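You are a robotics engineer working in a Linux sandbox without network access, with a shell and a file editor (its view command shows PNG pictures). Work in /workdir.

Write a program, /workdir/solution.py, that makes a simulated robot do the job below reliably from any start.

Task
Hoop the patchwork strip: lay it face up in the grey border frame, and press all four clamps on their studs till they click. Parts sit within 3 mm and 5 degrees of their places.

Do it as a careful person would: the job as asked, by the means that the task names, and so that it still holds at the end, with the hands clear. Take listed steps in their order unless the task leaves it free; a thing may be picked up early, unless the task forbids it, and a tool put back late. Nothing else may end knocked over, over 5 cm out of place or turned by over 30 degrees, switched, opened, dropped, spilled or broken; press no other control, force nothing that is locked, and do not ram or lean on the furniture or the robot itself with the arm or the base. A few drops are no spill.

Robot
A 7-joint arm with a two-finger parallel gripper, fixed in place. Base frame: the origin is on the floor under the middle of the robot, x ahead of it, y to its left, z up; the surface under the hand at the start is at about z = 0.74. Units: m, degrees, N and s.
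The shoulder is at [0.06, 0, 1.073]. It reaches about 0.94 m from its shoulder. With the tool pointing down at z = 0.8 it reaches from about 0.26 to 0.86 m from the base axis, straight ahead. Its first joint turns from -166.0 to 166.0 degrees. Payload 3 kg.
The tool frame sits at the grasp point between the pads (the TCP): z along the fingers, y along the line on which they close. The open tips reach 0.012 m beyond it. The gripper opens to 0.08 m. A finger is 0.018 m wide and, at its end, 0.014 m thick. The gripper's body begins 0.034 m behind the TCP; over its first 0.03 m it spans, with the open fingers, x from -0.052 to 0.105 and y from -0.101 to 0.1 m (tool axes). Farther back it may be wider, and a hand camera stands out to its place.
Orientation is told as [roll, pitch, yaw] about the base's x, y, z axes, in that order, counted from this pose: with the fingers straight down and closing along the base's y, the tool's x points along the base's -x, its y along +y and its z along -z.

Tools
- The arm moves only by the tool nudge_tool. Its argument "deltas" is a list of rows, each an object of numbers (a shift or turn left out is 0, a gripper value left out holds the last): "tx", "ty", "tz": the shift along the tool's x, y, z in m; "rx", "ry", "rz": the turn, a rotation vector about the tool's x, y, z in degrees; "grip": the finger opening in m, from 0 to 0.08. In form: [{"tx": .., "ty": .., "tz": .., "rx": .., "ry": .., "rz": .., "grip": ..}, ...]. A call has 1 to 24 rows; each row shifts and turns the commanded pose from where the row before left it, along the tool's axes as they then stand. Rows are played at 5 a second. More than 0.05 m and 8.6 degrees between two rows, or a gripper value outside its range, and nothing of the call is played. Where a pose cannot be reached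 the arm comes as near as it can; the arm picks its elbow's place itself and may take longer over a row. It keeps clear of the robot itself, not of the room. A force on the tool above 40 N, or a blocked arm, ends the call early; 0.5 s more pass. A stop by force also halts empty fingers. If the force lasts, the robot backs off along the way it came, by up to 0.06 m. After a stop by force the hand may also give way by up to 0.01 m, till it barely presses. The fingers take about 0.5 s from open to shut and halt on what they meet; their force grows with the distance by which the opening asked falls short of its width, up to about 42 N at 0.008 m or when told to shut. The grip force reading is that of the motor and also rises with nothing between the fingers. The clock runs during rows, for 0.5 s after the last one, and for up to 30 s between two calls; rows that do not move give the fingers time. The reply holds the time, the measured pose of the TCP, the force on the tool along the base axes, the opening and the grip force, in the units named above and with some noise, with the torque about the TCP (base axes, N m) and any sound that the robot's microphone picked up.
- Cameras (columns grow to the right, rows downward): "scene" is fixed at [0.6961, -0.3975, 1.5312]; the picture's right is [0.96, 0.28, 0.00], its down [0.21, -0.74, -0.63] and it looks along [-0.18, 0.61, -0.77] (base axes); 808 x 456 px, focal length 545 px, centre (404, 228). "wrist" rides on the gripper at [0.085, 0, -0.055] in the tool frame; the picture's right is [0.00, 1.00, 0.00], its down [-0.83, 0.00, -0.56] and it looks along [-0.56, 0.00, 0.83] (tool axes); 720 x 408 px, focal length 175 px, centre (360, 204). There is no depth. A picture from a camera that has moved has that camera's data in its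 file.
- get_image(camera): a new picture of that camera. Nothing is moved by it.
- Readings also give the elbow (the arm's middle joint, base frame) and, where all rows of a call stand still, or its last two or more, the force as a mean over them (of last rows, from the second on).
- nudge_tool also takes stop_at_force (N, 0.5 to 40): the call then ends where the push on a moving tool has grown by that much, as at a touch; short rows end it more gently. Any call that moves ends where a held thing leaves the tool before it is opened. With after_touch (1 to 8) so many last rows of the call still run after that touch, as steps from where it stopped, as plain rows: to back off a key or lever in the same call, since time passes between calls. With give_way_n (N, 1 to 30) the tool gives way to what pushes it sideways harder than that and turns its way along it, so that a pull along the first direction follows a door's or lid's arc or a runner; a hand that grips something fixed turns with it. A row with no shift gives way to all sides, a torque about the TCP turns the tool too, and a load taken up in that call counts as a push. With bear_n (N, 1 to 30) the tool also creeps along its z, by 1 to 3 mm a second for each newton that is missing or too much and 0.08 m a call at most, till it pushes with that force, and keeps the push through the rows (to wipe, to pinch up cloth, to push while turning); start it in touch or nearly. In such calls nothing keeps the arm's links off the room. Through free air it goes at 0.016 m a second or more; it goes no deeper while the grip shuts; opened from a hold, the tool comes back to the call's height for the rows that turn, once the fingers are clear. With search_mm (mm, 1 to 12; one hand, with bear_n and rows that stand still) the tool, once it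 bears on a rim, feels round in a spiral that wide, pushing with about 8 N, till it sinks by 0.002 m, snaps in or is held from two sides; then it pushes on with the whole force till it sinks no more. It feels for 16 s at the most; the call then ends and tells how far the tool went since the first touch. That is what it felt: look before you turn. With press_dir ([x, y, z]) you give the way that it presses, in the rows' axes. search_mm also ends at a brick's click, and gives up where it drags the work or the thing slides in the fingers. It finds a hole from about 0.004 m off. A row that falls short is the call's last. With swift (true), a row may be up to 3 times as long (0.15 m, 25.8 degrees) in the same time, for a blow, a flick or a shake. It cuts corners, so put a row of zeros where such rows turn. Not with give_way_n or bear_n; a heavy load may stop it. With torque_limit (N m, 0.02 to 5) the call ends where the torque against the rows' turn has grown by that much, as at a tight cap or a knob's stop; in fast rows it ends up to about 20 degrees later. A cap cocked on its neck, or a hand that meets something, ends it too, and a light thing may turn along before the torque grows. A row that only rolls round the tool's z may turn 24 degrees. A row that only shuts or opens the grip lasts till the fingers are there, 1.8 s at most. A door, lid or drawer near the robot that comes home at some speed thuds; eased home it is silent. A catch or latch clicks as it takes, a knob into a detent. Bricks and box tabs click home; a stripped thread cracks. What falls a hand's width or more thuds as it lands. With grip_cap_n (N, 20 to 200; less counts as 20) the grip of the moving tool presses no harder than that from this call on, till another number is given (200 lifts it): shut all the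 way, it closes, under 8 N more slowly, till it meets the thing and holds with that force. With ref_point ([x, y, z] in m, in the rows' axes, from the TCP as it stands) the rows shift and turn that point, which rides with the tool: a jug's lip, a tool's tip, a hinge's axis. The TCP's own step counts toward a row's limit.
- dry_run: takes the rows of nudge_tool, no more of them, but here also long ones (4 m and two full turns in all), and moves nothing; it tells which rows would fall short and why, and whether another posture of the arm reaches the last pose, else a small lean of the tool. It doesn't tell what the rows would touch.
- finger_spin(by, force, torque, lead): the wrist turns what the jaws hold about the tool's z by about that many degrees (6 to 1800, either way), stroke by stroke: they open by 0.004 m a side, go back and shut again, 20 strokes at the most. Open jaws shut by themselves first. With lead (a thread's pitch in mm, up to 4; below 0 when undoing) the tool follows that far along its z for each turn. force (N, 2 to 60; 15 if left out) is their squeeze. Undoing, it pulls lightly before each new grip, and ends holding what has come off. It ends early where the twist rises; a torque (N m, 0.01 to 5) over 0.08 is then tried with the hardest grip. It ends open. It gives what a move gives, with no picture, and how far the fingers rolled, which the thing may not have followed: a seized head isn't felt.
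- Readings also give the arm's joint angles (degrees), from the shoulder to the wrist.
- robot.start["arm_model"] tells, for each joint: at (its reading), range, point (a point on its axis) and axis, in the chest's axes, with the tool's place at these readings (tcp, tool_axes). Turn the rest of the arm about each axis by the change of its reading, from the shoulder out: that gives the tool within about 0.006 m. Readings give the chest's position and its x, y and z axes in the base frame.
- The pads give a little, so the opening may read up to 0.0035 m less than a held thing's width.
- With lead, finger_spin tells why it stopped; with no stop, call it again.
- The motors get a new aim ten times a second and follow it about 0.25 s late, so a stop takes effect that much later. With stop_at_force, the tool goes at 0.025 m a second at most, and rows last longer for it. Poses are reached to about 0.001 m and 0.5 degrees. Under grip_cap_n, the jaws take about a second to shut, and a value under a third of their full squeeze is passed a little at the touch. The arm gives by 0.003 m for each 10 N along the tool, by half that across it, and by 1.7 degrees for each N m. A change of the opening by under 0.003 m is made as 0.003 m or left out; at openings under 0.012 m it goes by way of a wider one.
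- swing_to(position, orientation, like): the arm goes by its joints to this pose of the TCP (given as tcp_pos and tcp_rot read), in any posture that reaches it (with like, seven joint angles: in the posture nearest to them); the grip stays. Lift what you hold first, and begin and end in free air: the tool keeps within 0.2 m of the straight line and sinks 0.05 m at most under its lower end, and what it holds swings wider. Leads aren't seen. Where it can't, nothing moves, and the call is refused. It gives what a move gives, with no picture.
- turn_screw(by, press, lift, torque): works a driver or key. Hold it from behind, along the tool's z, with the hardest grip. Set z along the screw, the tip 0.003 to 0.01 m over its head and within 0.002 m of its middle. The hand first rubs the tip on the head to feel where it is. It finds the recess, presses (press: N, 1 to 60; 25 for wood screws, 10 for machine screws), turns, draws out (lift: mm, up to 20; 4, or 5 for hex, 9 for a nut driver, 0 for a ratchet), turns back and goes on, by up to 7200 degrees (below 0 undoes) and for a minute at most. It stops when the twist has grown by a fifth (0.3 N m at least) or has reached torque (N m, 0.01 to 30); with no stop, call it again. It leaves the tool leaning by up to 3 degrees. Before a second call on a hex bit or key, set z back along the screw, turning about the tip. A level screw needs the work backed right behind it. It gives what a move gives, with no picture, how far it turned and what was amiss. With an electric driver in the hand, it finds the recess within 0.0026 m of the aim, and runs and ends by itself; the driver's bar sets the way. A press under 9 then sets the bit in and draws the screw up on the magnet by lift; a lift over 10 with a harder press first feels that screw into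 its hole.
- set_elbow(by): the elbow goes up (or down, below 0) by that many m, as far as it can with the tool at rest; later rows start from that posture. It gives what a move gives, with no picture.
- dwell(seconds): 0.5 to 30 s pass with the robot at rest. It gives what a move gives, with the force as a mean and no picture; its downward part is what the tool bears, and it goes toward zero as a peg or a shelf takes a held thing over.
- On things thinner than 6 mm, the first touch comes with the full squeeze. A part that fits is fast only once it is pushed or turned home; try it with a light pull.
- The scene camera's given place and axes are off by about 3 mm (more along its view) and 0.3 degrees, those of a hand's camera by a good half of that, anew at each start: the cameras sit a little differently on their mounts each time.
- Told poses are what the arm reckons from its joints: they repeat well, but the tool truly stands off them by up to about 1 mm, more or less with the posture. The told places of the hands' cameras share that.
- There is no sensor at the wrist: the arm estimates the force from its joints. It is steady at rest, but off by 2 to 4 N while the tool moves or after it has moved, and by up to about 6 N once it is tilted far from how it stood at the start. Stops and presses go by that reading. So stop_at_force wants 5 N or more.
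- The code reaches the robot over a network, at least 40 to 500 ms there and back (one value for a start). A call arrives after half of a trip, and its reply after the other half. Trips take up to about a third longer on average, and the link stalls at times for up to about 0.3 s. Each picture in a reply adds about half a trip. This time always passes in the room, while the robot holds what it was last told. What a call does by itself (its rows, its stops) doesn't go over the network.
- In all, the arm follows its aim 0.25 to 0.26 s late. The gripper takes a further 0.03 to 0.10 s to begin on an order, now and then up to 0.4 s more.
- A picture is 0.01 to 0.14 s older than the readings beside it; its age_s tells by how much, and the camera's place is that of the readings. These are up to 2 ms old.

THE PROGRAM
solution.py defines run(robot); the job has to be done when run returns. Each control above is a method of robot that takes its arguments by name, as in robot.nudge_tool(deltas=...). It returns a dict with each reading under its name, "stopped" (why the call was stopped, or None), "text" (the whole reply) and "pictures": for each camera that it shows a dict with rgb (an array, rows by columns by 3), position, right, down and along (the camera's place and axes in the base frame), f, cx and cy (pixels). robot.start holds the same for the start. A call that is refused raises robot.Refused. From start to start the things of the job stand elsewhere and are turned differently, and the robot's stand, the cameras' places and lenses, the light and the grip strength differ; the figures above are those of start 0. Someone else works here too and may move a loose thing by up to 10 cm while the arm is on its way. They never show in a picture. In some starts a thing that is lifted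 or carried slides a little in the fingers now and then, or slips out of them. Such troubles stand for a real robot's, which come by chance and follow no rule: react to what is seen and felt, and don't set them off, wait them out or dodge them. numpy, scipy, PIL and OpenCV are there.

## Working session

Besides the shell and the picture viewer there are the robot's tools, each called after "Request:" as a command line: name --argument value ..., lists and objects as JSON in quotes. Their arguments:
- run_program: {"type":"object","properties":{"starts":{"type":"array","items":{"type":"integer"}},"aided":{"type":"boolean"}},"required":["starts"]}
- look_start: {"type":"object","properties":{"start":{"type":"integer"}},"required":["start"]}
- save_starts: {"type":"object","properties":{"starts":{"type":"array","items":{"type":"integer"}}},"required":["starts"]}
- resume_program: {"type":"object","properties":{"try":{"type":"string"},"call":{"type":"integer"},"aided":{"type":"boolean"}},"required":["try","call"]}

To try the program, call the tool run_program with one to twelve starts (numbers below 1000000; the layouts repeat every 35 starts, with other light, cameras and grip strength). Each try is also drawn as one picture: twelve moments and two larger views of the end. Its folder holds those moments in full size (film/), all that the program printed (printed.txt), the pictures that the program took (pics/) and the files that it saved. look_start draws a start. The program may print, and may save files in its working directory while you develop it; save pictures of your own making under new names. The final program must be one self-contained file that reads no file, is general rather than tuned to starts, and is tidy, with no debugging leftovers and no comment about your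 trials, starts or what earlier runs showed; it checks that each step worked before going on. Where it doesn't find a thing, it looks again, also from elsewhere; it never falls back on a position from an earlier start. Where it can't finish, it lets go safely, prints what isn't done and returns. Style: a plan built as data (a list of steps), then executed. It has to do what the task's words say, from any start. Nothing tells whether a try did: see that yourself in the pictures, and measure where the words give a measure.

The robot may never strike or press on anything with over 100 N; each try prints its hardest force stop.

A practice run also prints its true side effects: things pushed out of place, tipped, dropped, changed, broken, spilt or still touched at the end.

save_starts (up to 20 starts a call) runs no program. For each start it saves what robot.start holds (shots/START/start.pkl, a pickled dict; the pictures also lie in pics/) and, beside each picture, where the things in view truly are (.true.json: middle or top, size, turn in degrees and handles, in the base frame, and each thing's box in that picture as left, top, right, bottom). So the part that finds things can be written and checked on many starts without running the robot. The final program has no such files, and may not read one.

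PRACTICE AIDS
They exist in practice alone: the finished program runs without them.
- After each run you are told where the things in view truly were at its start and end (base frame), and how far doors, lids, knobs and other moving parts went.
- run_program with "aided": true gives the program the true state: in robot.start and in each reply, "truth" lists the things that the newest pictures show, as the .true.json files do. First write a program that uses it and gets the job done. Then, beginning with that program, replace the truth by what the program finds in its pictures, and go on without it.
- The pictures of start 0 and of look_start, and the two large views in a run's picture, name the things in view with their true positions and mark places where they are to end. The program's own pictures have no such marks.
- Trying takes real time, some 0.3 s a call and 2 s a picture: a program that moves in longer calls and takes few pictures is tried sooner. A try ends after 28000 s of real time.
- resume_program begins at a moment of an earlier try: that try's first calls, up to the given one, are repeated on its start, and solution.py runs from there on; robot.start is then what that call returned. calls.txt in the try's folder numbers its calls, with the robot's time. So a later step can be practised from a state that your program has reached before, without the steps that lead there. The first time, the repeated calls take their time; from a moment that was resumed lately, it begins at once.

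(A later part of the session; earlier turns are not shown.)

View /workdir/dev/m0.png

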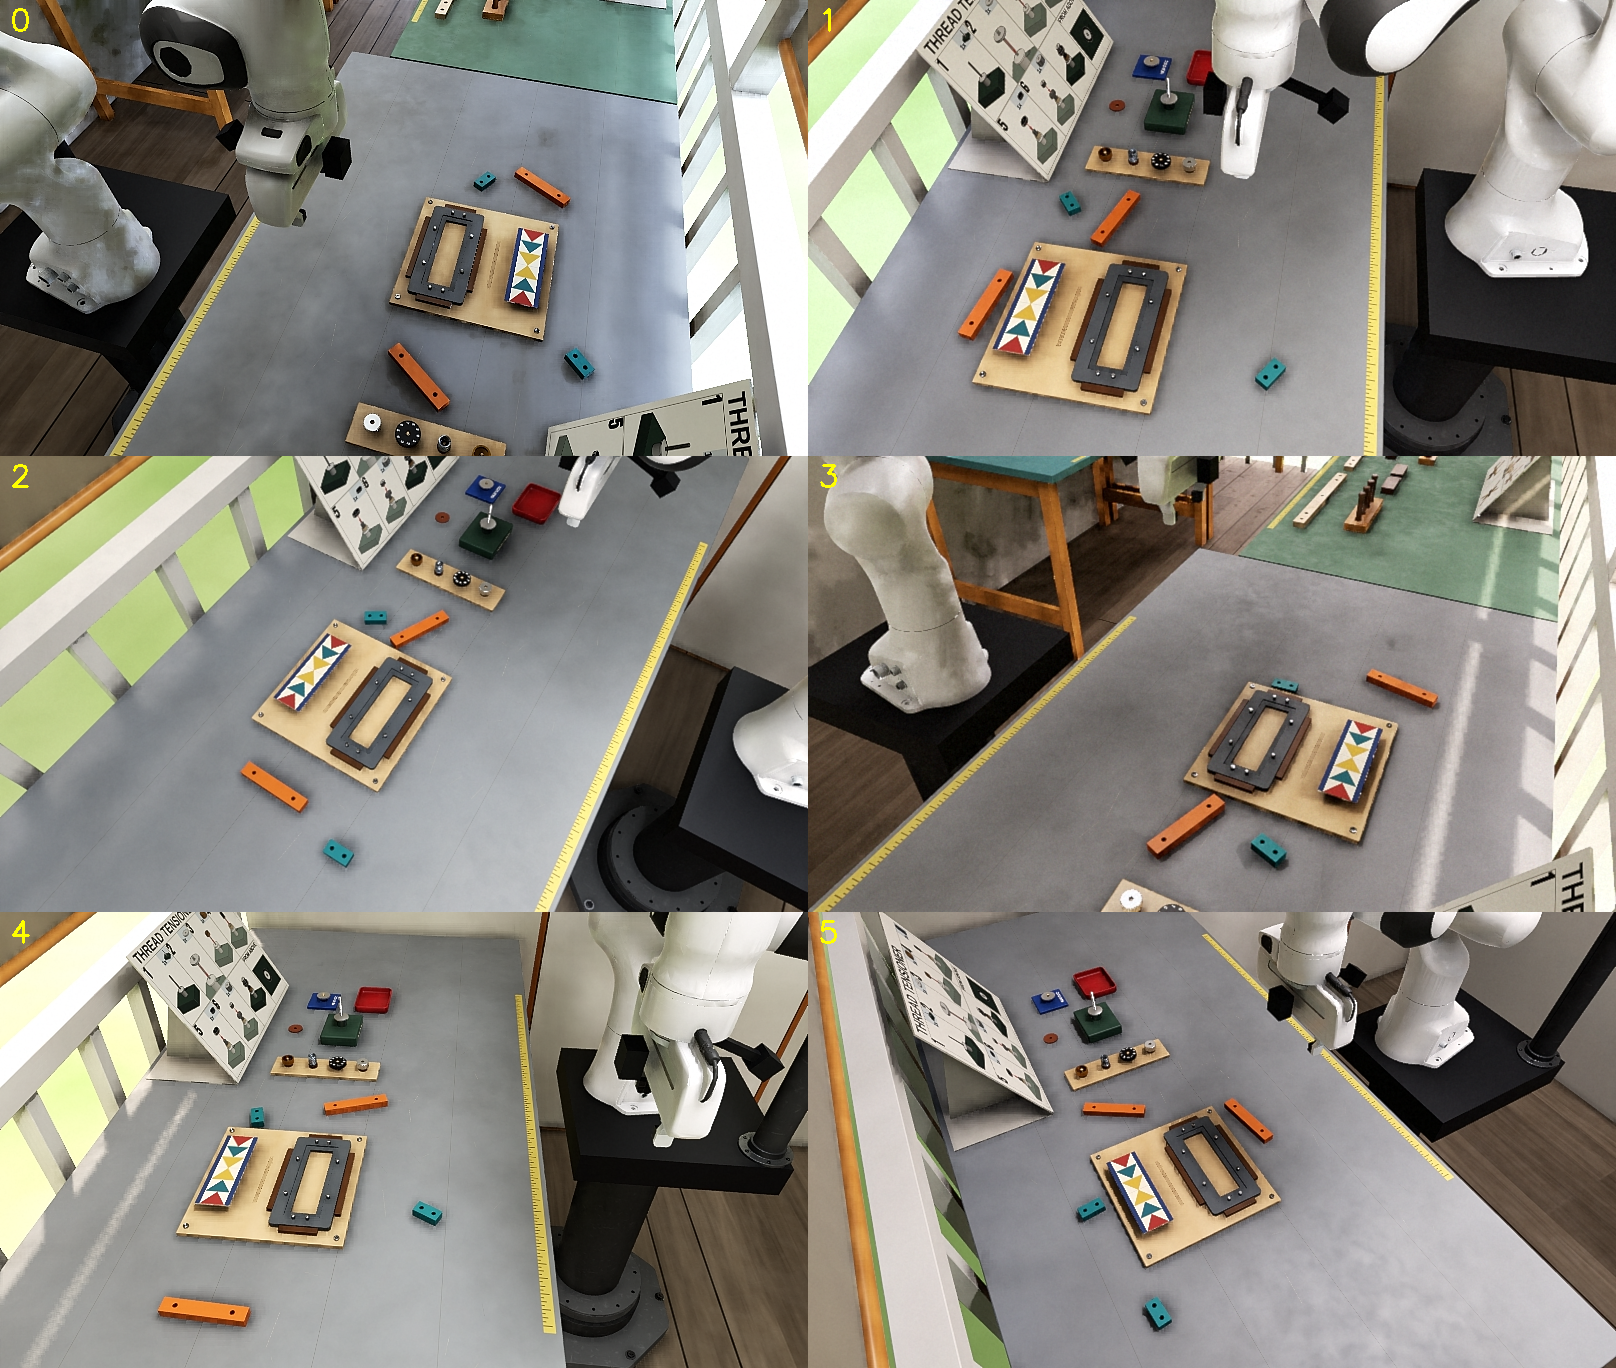

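View /workdir/dev/m6.png

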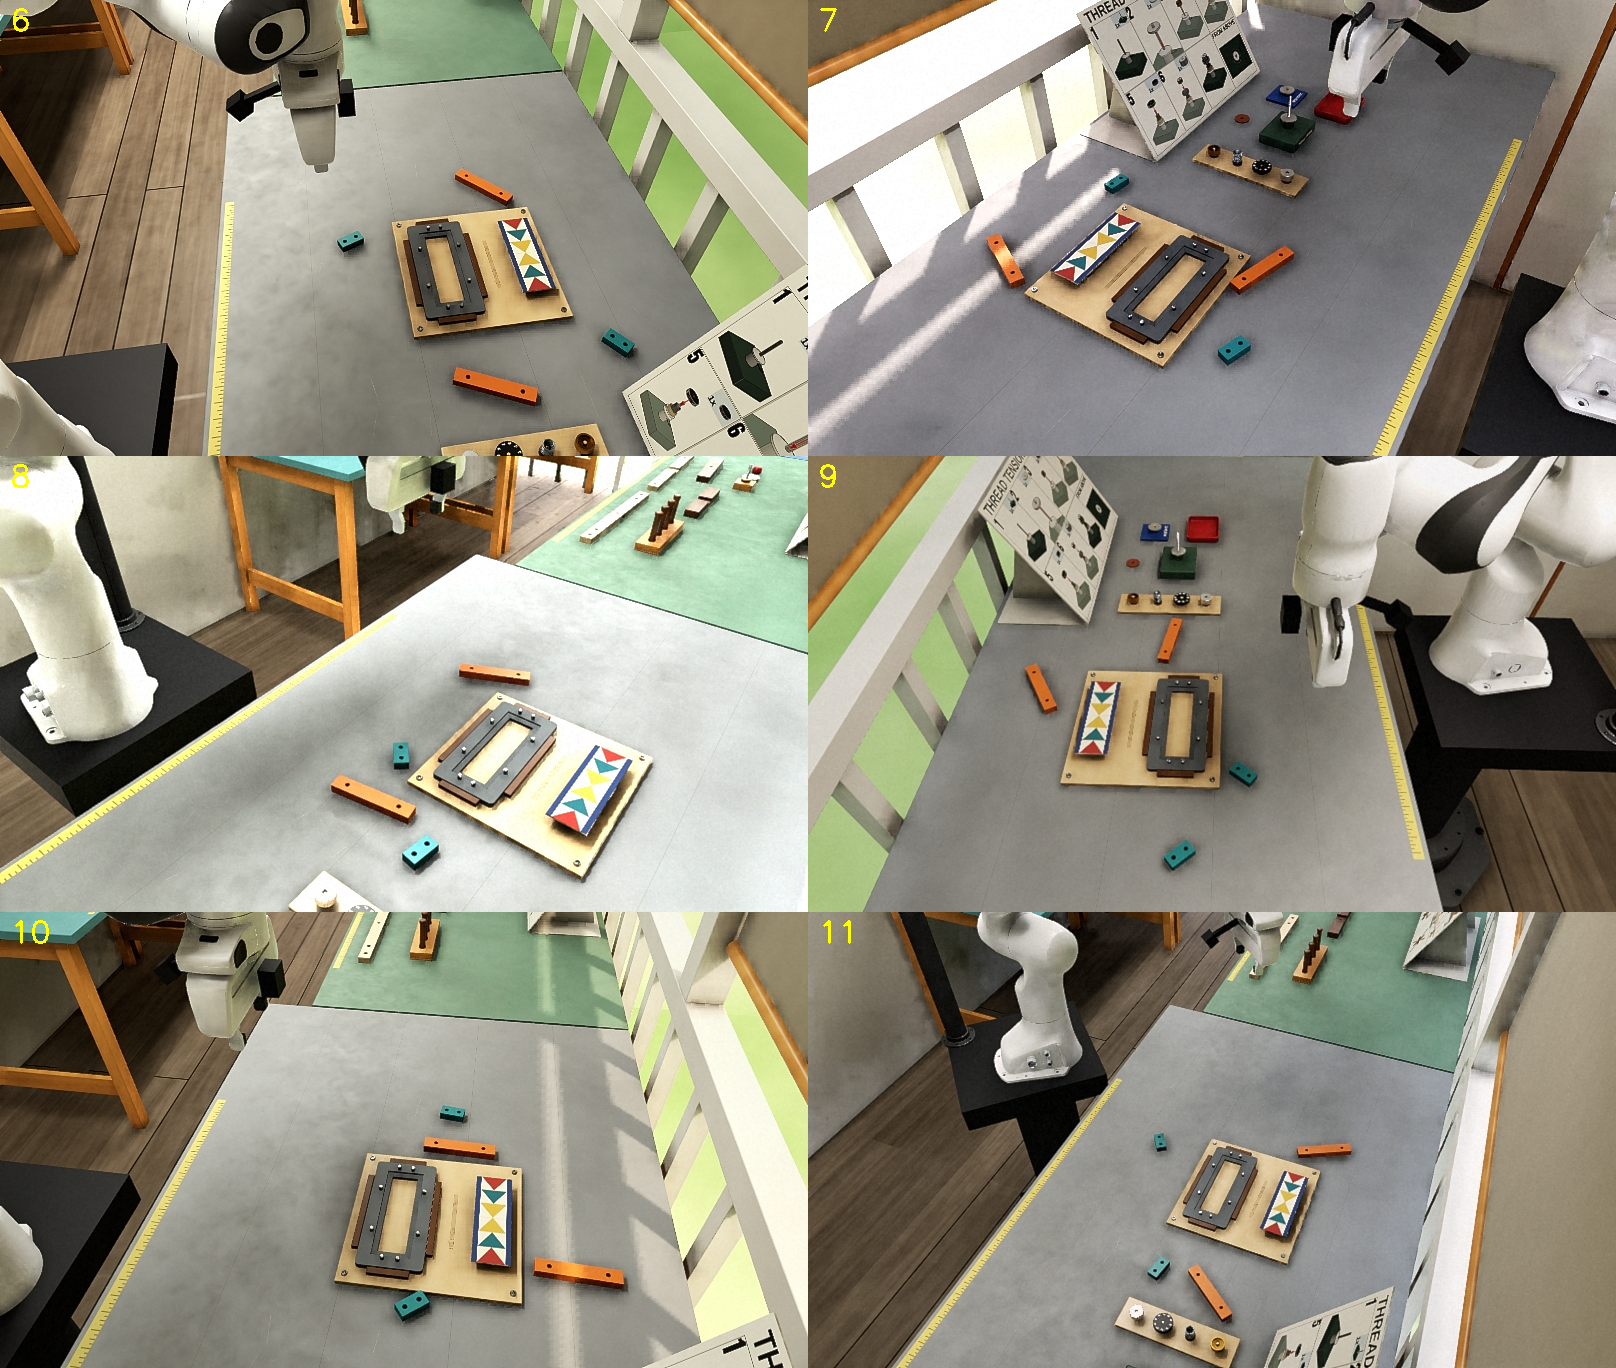

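```bash
cd /workdir; python3 - <<'E'
import pickle,json,cv2,numpy as np
ims=[]
for s in range(12,36):
    if s>34: ims.append(np.zeros((300,400,3),np.uint8)); continue
    d=pickle.load(open(f'shots/{s}/start.pkl','rb'))
    im=d['pictures']['scene']['rgb'][...,::-1].copy()
    th=[t for t in json.load(open(f'shots/{s}/pics/000_scene.true.json'))['things'] if 'frame' in t['name'] or 'strip' in t['name']]
    b=np.array([t['box'] for t in th]); cx=(b[:,0].min()+b[:,2].max())/2; cy=(b[:,1].min()+b[:,3].max())/2
    im=cv2.getRectSubPix(im,(400,300),(cx,cy))
    cv2.putText(im,str(s),(10,30),0,1,(0,255,255),2)
    ims.append(im)
cv2.imwrite('dev/a.png',np.vstack([np.hstack(ims[i:i+4]) for i in range(0,24,4)]))
ims=[]
for s in (1,8,10,31):
    d=pickle.load(open(f'shots/{s}/start.pkl','rb'))
    im=d['pictures']['scene']['rgb'][...,::-1].copy()
    t=[t for t in json.load(open(f'shots/{s}/pics/000_scene.true.json'))['things'] if 'strip' in t['name']][0]
    p=d['pictures']['scene']; q=np.array(t['centre'])+[-0.075,0,0]-p['position']
    u=p['cx']+p['f']*(q@p['right'])/(q@p['along']); v=p['cy']+p['f']*(q@p['down'])/(q@p['along'])
    ims.append(cv2.resize(cv2.getRectSubPix(im,(240,190),(u,v)),None,fx=3.3,fy=3.3,interpolation=cv2.INTER_CUBIC))
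cv2.imwrite('dev/b.png',np.vstack([np.hstack(ims[:2]),np.hstack(ims[2:])]))
E
```

```text
(no output)
```

View /workdir/dev/a.png

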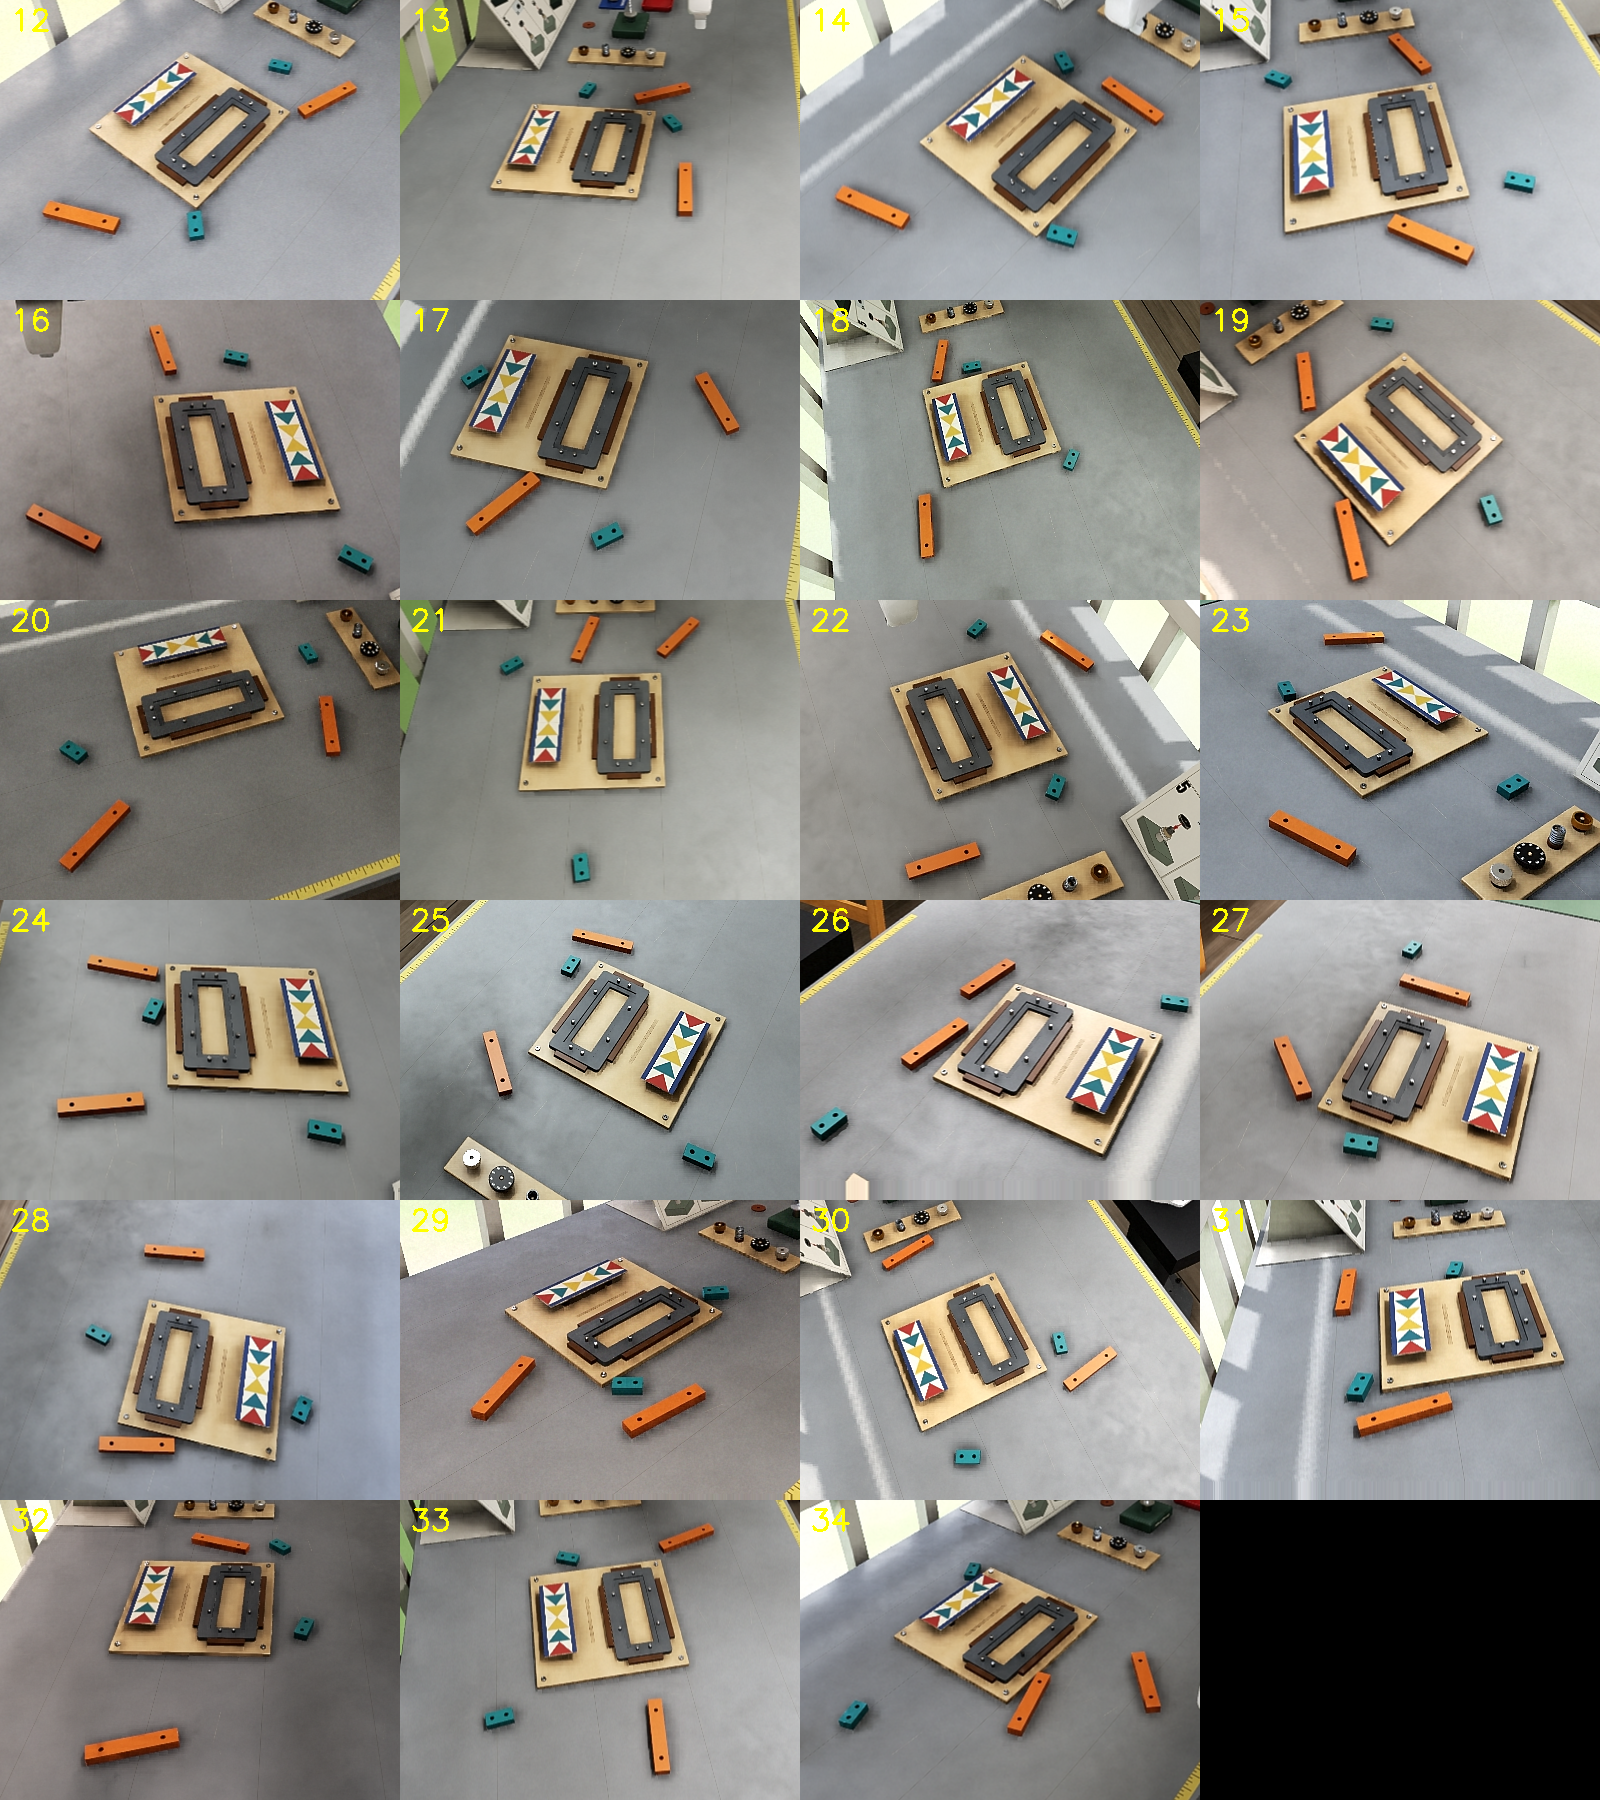

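View /workdir/dev/b.png

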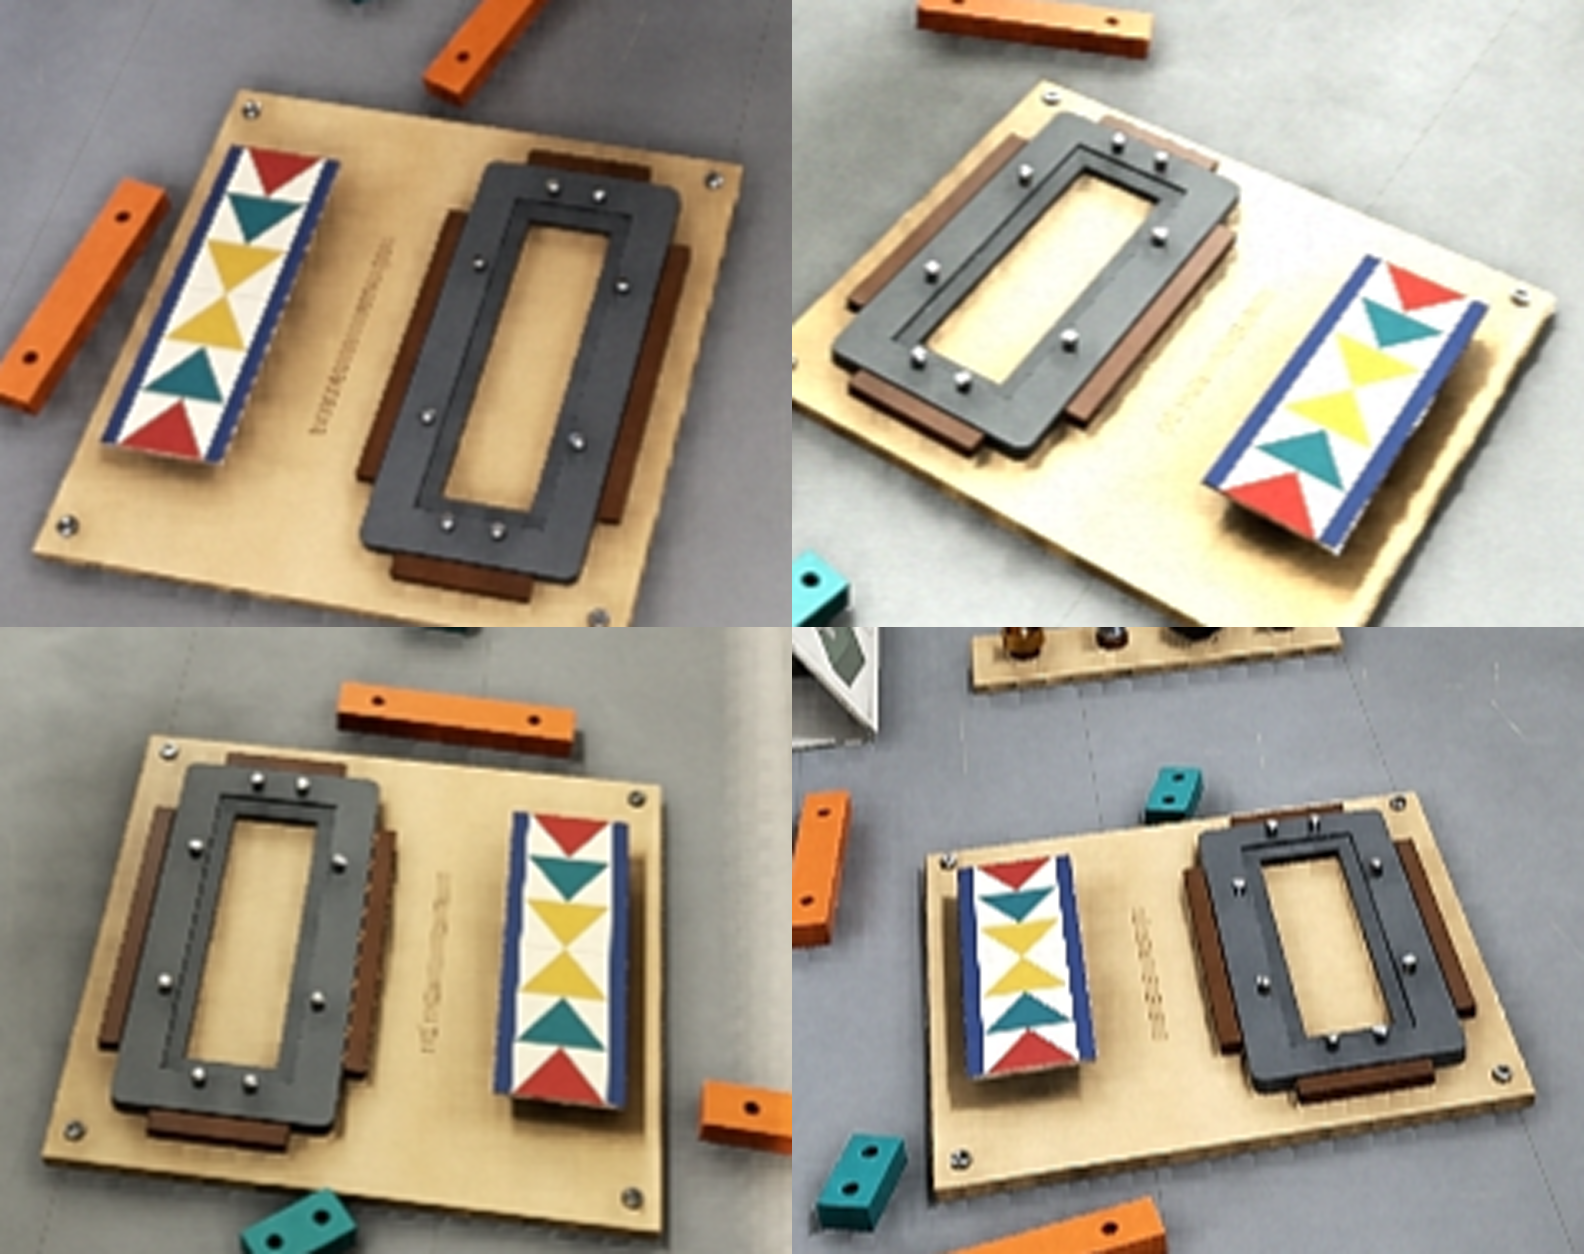

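Request:
look_start --start 10

```text
time_s: 0.0
tcp_pos: [0.4027, 0.2705, 1.0236]
tcp_rot: [0.0, 0.0, 0.0]
ft_force: [0.0, 0.0, 0.0]
moment: [0.0, 0.0, 0.0]
finger_gap: 0.0801
finger_force: 0.2
joint angles: [38.0, -15.7, 0.3, 143.3, 0.1, 52.4, 38.3]
elbow: [0.0551, -0.0028, 1.3999]
chest position: [0.0, 0.0001, 1.0731]
chest axes: [[1.0, 0.0, 0.0], [0.0, 1.0, 0.0], [0.0, 0.0, 1.0]]
pictures: runs/003_start10/pics/000_scene.png, runs/003_start10/pics/000_wrist.png
```

```bash
cd /workdir; cat > dev/base.py <<'E'
import numpy as np, pickle
from scipy.spatial.transform import Rotation as Rot
DOWN=np.diag([-1.,1,-1])
def rot_of(rpy): return Rot.from_euler('xyz',rpy,degrees=True).as_matrix()@DOWN
class Arm:
    def __init__(s,robot):
        s.r=robot; s.last=robot.start; s.p=np.array(s.last['tcp_pos']); s.R=rot_of(s.last['tcp_rot'])
    def rows(s,p,R,step=0.045,ang=8):
        p=np.array(p,float); rv=Rot.from_matrix(s.R.T@R).as_rotvec()
        n=int(max(1,np.ceil(np.linalg.norm(p-s.p)/step),np.ceil(np.degrees(np.linalg.norm(rv))/ang)))
        out=[];Rc=s.R
        for i in range(n):
            t=Rc.T@(p-s.p)/n; d=np.degrees(rv/n)
            out.append(dict(tx=t[0],ty=t[1],tz=t[2],rx=d[0],ry=d[1],rz=d[2])); Rc=Rc@Rot.from_rotvec(rv/n).as_matrix()
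        return [{k:float(v) for k,v in r.items()} for r in out]
    def go(s,p,rpy,step=0.045,grip=None,**kw):
        R=rot_of(rpy); rows=s.rows(p,R,step)
        if grip is not None: rows[0]['grip']=grip
        for i in range(0,len(rows),24):
            s.last=s.r.nudge_tool(deltas=rows[i:i+24],**kw)
        s.p=np.array(p,float); s.R=R
        return s.last
E
cat dev/base.py > solution.py; cat >> solution.py <<'E'
def run(robot):
    a=Arm(robot)
    T=robot.start['truth']
    print(T)
    shots=[]
    fx,fy=0.613,0.187
    for p,rpy in [((fx,fy,0.90),(0,0,0)),((fx,fy,0.82),(0,0,0)),((fx+0.06,fy,0.82),(0,20,0)),((fx+0.03,fy,0.83),(0,0,0)),((0.753,fy,0.83),(0,0,0)),((0.70,fy,0.80),(0,-15,0)),((0.753,fy-0.06,0.81),(0,0,90)),((0.753,fy-0.12,0.80),(0,0,90)),((fx,fy-0.06,0.81),(0,0,90))]:
        a.go(a.p*[1,1,0]+[0,0,0.86],Rot.from_matrix(a.R@DOWN).as_euler('xyz',degrees=True))
        r=a.go(p,rpy); print(p,rpy); print(r['text']); print(list(r.keys()), list(r.get('pictures',{}).keys()))
        r=robot.get_image(camera='wrist'); print(r['text'],list(r.keys()))
        shots.append(r)
    pickle.dump(shots,open('shots.pkl','wb'))
E
```

```text
(no output)
```

Request:
run_program --starts '[0]' --aided true

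```text
start 0: the program ran to its end; ended at 26 s after 27 calls; force stops 0; side effects: none; picture: runs/004_start0/film.png
truly, at the start (base frame, m): patchwork strip middle [0.753, 0.187, 0.766], turned -90.0 degrees; long frame clamp middle [0.755, 0.401, 0.747], turned -30.0 degrees; long frame clamp middle [0.622, -0.051, 0.747], turned 145.0 degrees; short frame clamp middle [0.643, 0.386, 0.747], turned 150.0 degrees; short frame clamp middle [0.856, 0.038, 0.747], turned 47.0 degrees; thumb nut middle [0.58, -0.143, 0.762], turned -90.0 degrees; border frame middle [0.613, 0.187, 0.758], turned -90.0 degrees; number ring middle [0.632, -0.143, 0.76], turned -90.0 degrees; tension spring middle [0.684, -0.143, 0.766], turned -90.0 degrees; parts board middle [0.658, -0.143, 0.752], turned 0.0 degrees; spring cup middle [0.736, -0.143, 0.76], turned -90.0 degrees
truly, at the end (base frame, m): patchwork strip middle [0.753, 0.187, 0.766], turned -90.0 degrees; long frame clamp middle [0.755, 0.401, 0.747], turned -30.0 degrees; long frame clamp middle [0.622, -0.051, 0.747], turned 145.0 degrees; short frame clamp middle [0.643, 0.386, 0.747], turned 150.0 degrees; short frame clamp middle [0.856, 0.038, 0.747], turned 47.0 degrees; border frame middle [0.613, 0.187, 0.758], turned -90.0 degrees; number ring middle [0.632, -0.143, 0.76], turned -90.0 degrees; thumb nut middle [0.58, -0.143, 0.762], turned -90.0 degrees; parts board middle [0.658, -0.143, 0.752], turned 0.0 degrees; tension spring middle [0.684, -0.143, 0.766], turned -90.0 degrees; spring cup middle [0.736, -0.143, 0.76], turned -90.0 degrees
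tcp_pos', 'tcp_rot', 'ft_force', 'moment', 'finger_gap', 'finger_force', 'joint angles', 'elbow', "joints allow a turn about the tool's z of", 'chest position', 'chest axes', 'truth', 'pictures'] []
taken ['stopped', 'text', 'taken', 'truth', 'pictures']
(0.753, 0.127, 0.81) (0, 0, 90)
time_s: 20.5
tcp_pos: [0.7527, 0.1272, 0.8108]
tcp_rot: [0.0, 0.0, 90.2]
ft_force: [-0.2, 2.1, 0.5]
moment: [-0.05, -0.12, 0.07]
finger_gap: 0.0799
finger_force: 0.1
joint angles: [-6.6, 49.0, 20.7, 87.7, -21.3, 47.2, -68.0]
elbow: [0.351, -0.0039, 1.2221]
joints allow a turn about the tool's z of: [220.0, -160.0]
chest position: [-0.0001, -0.0001, 1.0731]
chest axes: [[1.0, 0.0, -0.0001], [0.0, 1.0, 0.0], [0.0001, 0.0, 1.0]]
['stopped', 'text', 'time_s', 'tcp_pos', 'tcp_rot', 'ft_force', 'moment', 'finger_gap', 'finger_force', 'joint angles', 'elbow', "joints allow a turn about the tool's z of", 'chest position', 'chest axes', 'truth', 'pictures'] []
taken ['stopped', 'text', 'taken', 'truth', 'pictures']
(0.753, 0.067, 0.8) (0, 0, 90)
time_s: 23.0
tcp_pos: [0.7526, 0.0679, 0.8011]
tcp_rot: [-0.1, -0.2, 90.0]
ft_force: [-0.8, 1.7, 1.7]
moment: [-0.1, -0.1, 0.07]
finger_gap: 0.0799
finger_force: 0.1
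joint angles: [-11.2, 48.5, 19.9, 90.1, -20.9, 44.9, -72.7]
elbow: [0.348, -0.0292, 1.2239]
joints allow a turn about the tool's z of: [230.0, -150.0]
chest position: [-0.0003, -0.0001, 1.0731]
chest axes: [[1.0, 0.0, 0.0001], [0.0, 1.0, 0.0], [-0.0001, 0.0, 1.0]]
['stopped', 'text', 'time_s', 'tcp_pos', 'tcp_rot', 'ft_force', 'moment', 'finger_gap', 'finger_force', 'joint angles', 'elbow', "joints allow a turn about the tool's z of", 'chest position', 'chest axes', 'truth', 'pictures'] []
taken ['stopped', 'text', 'taken', 'truth', 'pictures']
(0.613, 0.127, 0.81) (0, 0, 90)
time_s: 26.0
tcp_pos: [0.612, 0.1268, 0.8103]
tcp_rot: [-0.3, 0.0, 89.9]
ft_force: [-1.4, 0.8, -0.4]
moment: [0.02, -0.35, 0.15]
finger_gap: 0.0799
finger_force: 0.0
joint angles: [-10.2, 30.2, 21.9, 122.7, -21.7, 30.5, -62.0]
elbow: [0.2868, -0.009, 1.308]
joints allow a turn about the tool's z of: [230.0, -170.0]
chest position: [-0.0003, -0.0001, 1.0731]
chest axes: [[1.0, 0.0, 0.0001], [0.0, 1.0, 0.0], [-0.0001, 0.0, 1.0]]
['stopped', 'text', 'time_s', 'tcp_pos', 'tcp_rot', 'ft_force', 'moment', 'finger_gap', 'finger_force', 'joint angles', 'elbow', "joints allow a turn about the tool's z of", 'chest position', 'chest axes', 'truth', 'pictures'] []
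taken ['stopped', 'text', 'taken', 'truth', 'pictures']
```

```bash
cd /workdir; ls runs/004_start0 runs/004_start0/pics; cat runs/004_start0/calls.txt | cut -c1-200 | head; grep -E "^\(|tcp_|ft_force" runs/004_start0/printed.txt | grep -v stopped | head -40
```

```text
runs/004_start0:
calls.txt
film
film.png
pics
printed.txt
shots.pkl
solution.py

runs/004_start0/pics:
000_scene.json
000_scene.png
000_wrist.json
000_wrist.png
003_wrist.json
003_wrist.png
007_wrist.json
007_wrist.png
010_wrist.json
010_wrist.png
014_wrist.json
014_wrist.png
017_wrist.json
017_wrist.png
020_wrist.json
020_wrist.png
024_wrist.json
024_wrist.png
028_wrist.json
028_wrist.png
031_wrist.json
031_wrist.png
1 1.5 s nudge_tool
2 3.4 s nudge_tool
3 3.6 s get_image
4 4.6 s nudge_tool
5 5.7 s nudge_tool
6 5.9 s get_image
7 6.9 s nudge_tool
8 8.2 s nudge_tool
9 8.4 s get_image
10 9.4 s nudge_tool
(0.613, 0.187, 0.9) (0, 0, 0)
tcp_pos: [0.6126, 0.1878, 0.8997]
tcp_rot: [-0.2, 0.2, -0.1]
ft_force: [-1.5, -0.1, -1.0]
(0.613, 0.187, 0.82) (0, 0, 0)
tcp_pos: [0.6125, 0.1877, 0.8203]
tcp_rot: [0.0, 0.0, -0.1]
ft_force: [-2.0, 1.7, -0.8]
(0.673, 0.187, 0.82) (0, 20, 0)
tcp_pos: [0.6723, 0.1883, 0.821]
tcp_rot: [0.1, 20.2, 0.2]
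ft_force: [-0.6, 1.8, -2.4]
(0.643, 0.187, 0.83) (0, 0, 0)
tcp_pos: [0.6428, 0.1873, 0.8303]
tcp_rot: [0.2, 0.1, 0.0]
ft_force: [-0.6, 1.4, -1.3]
(0.753, 0.187, 0.83) (0, 0, 0)
tcp_pos: [0.7531, 0.1864, 0.8303]
tcp_rot: [0.1, 0.4, 0.0]
ft_force: [-1.1, 0.0, -0.2]
(0.7, 0.187, 0.8) (0, -15, 0)
tcp_pos: [0.7002, 0.1882, 0.8007]
tcp_rot: [0.1, -15.4, -0.1]
ft_force: [-0.5, 0.7, 0.2]
(0.753, 0.127, 0.81) (0, 0, 90)
tcp_pos: [0.7527, 0.1272, 0.8108]
tcp_rot: [0.0, 0.0, 90.2]
ft_force: [-0.2, 2.1, 0.5]
(0.753, 0.067, 0.8) (0, 0, 90)
tcp_pos: [0.7526, 0.0679, 0.8011]
tcp_rot: [-0.1, -0.2, 90.0]
ft_force: [-0.8, 1.7, 1.7]
(0.613, 0.127, 0.81) (0, 0, 90)
tcp_pos: [0.612, 0.1268, 0.8103]
tcp_rot: [-0.3, 0.0, 89.9]
ft_force: [-1.4, 0.8, -0.4]
```

View /workdir/runs/004_start0/film.png

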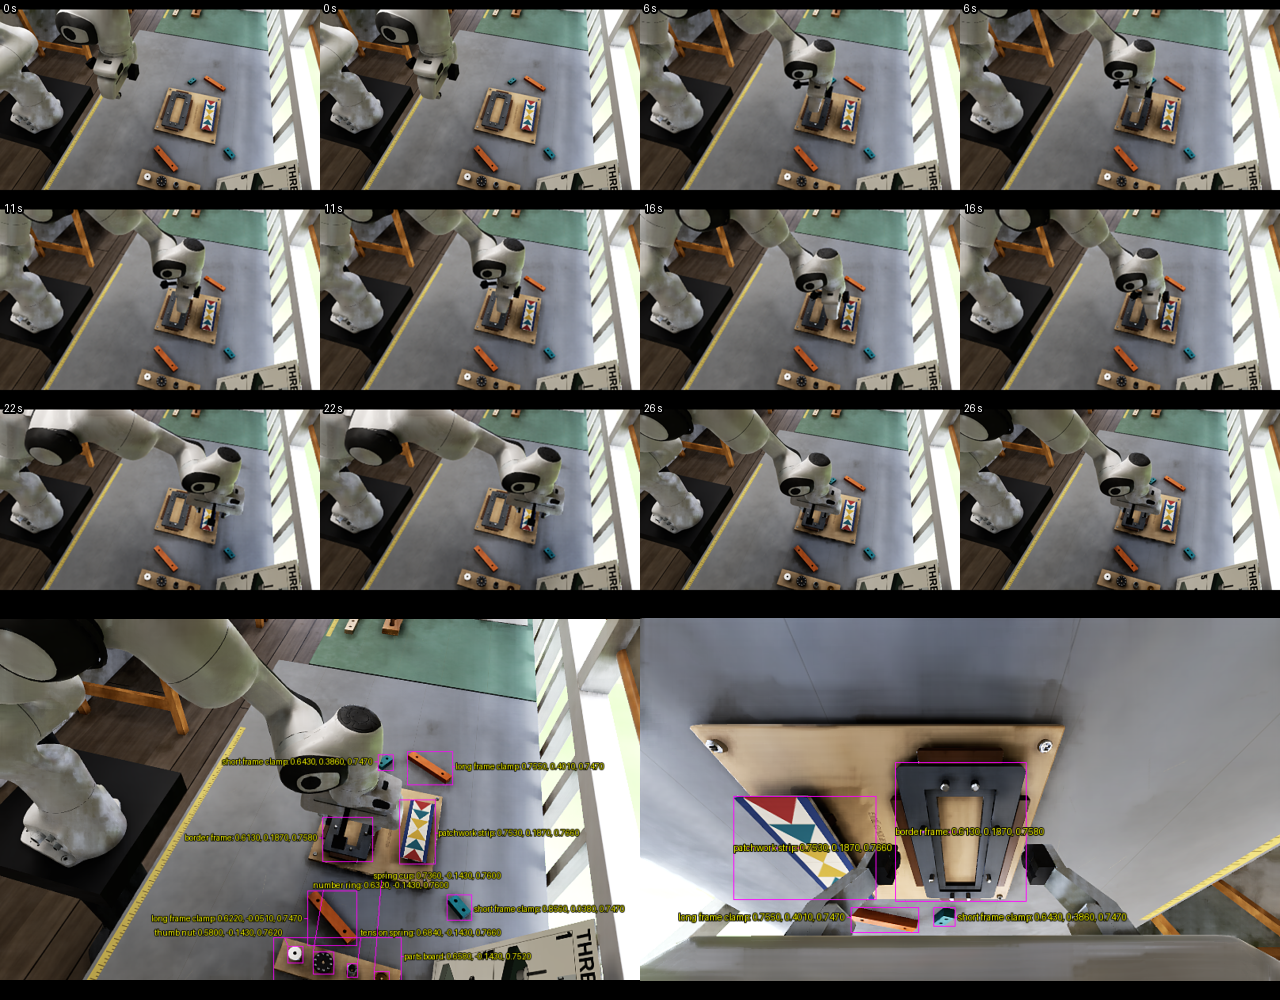

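```bash
cd /workdir; python3 - <<'E'
import pickle,cv2,numpy as np
S=pickle.load(open('runs/004_start0/shots.pkl','rb'))
ims=[s['pictures']['wrist']['rgb'][...,::-1] for s in S][1:]
cv2.imwrite('dev/a.png',np.vstack([np.hstack(ims[i:i+2]) for i in range(0,8,2)]))
print(S[0]['truth'])
E
```

```text
[{'name': 'patchwork strip', 'centre': [0.753, 0.187, 0.766], 'size': [0.16, 0.055, 0.003], 'yaw': -90.0, 'tilt': 0, 'foot_top_z': [0.765, 0.768]}, {'name': 'long frame clamp', 'centre': [0.755, 0.401, 0.747], 'size': [0.12, 0.022, 0.014], 'yaw': -30.0, 'tilt': 0, 'foot_top_z': [0.74, 0.754]}, {'name': 'long frame clamp', 'centre': [0.622, -0.051, 0.747], 'size': [0.12, 0.022, 0.014], 'yaw': 145.0, 'tilt': 0, 'foot_top_z': [0.74, 0.754]}, {'name': 'short frame clamp', 'centre': [0.643, 0.386, 0.747], 'size': [0.022, 0.042, 0.014], 'yaw': 150.0, 'tilt': 0, 'foot_top_z': [0.74, 0.754]}, {'name': 'short frame clamp', 'centre': [0.856, 0.038, 0.747], 'size': [0.022, 0.042, 0.014], 'yaw': 47.0, 'tilt': 0, 'foot_top_z': [0.74, 0.754]}, {'name': 'border frame', 'centre': [0.613, 0.187, 0.758], 'size': [0.2, 0.096, 0.017], 'yaw': -90.0, 'tilt': 0, 'foot_top_z': [0.749, 0.766]}, {'name': 'number ring', 'centre': [0.632, -0.143, 0.76], 'size': [0.035, 0.035, 0.009], 'yaw': -90.0, 'tilt': 0, 'foot_top_z': [0.756, 0.765]}, {'name': 'thumb nut', 'centre': [0.58, -0.143, 0.762], 'size': [0.024, 0.024, 0.012], 'yaw': -90.0, 'tilt': 0, 'foot_top_z': [0.756, 0.768]}, {'name': 'tension spring', 'centre': [0.684, -0.143, 0.766], 'size': [0.017, 0.017, 0.02], 'yaw': -90.0, 'tilt': 0, 'foot_top_z': [0.756, 0.776]}, {'name': 'parts board', 'centre': [0.658, -0.143, 0.752], 'size': [0.22, 0.06, 0.025], 'yaw': 0.0, 'tilt': 0, 'foot_top_z': [0.74, 0.765]}, {'name': 'spring cup', 'centre': [0.736, -0.143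, 0.76], 'size': [0.025, 0.025, 0.009], 'yaw': -90.0, 'tilt': 0, 'foot_top_z': [0.756, 0.765]}]
```

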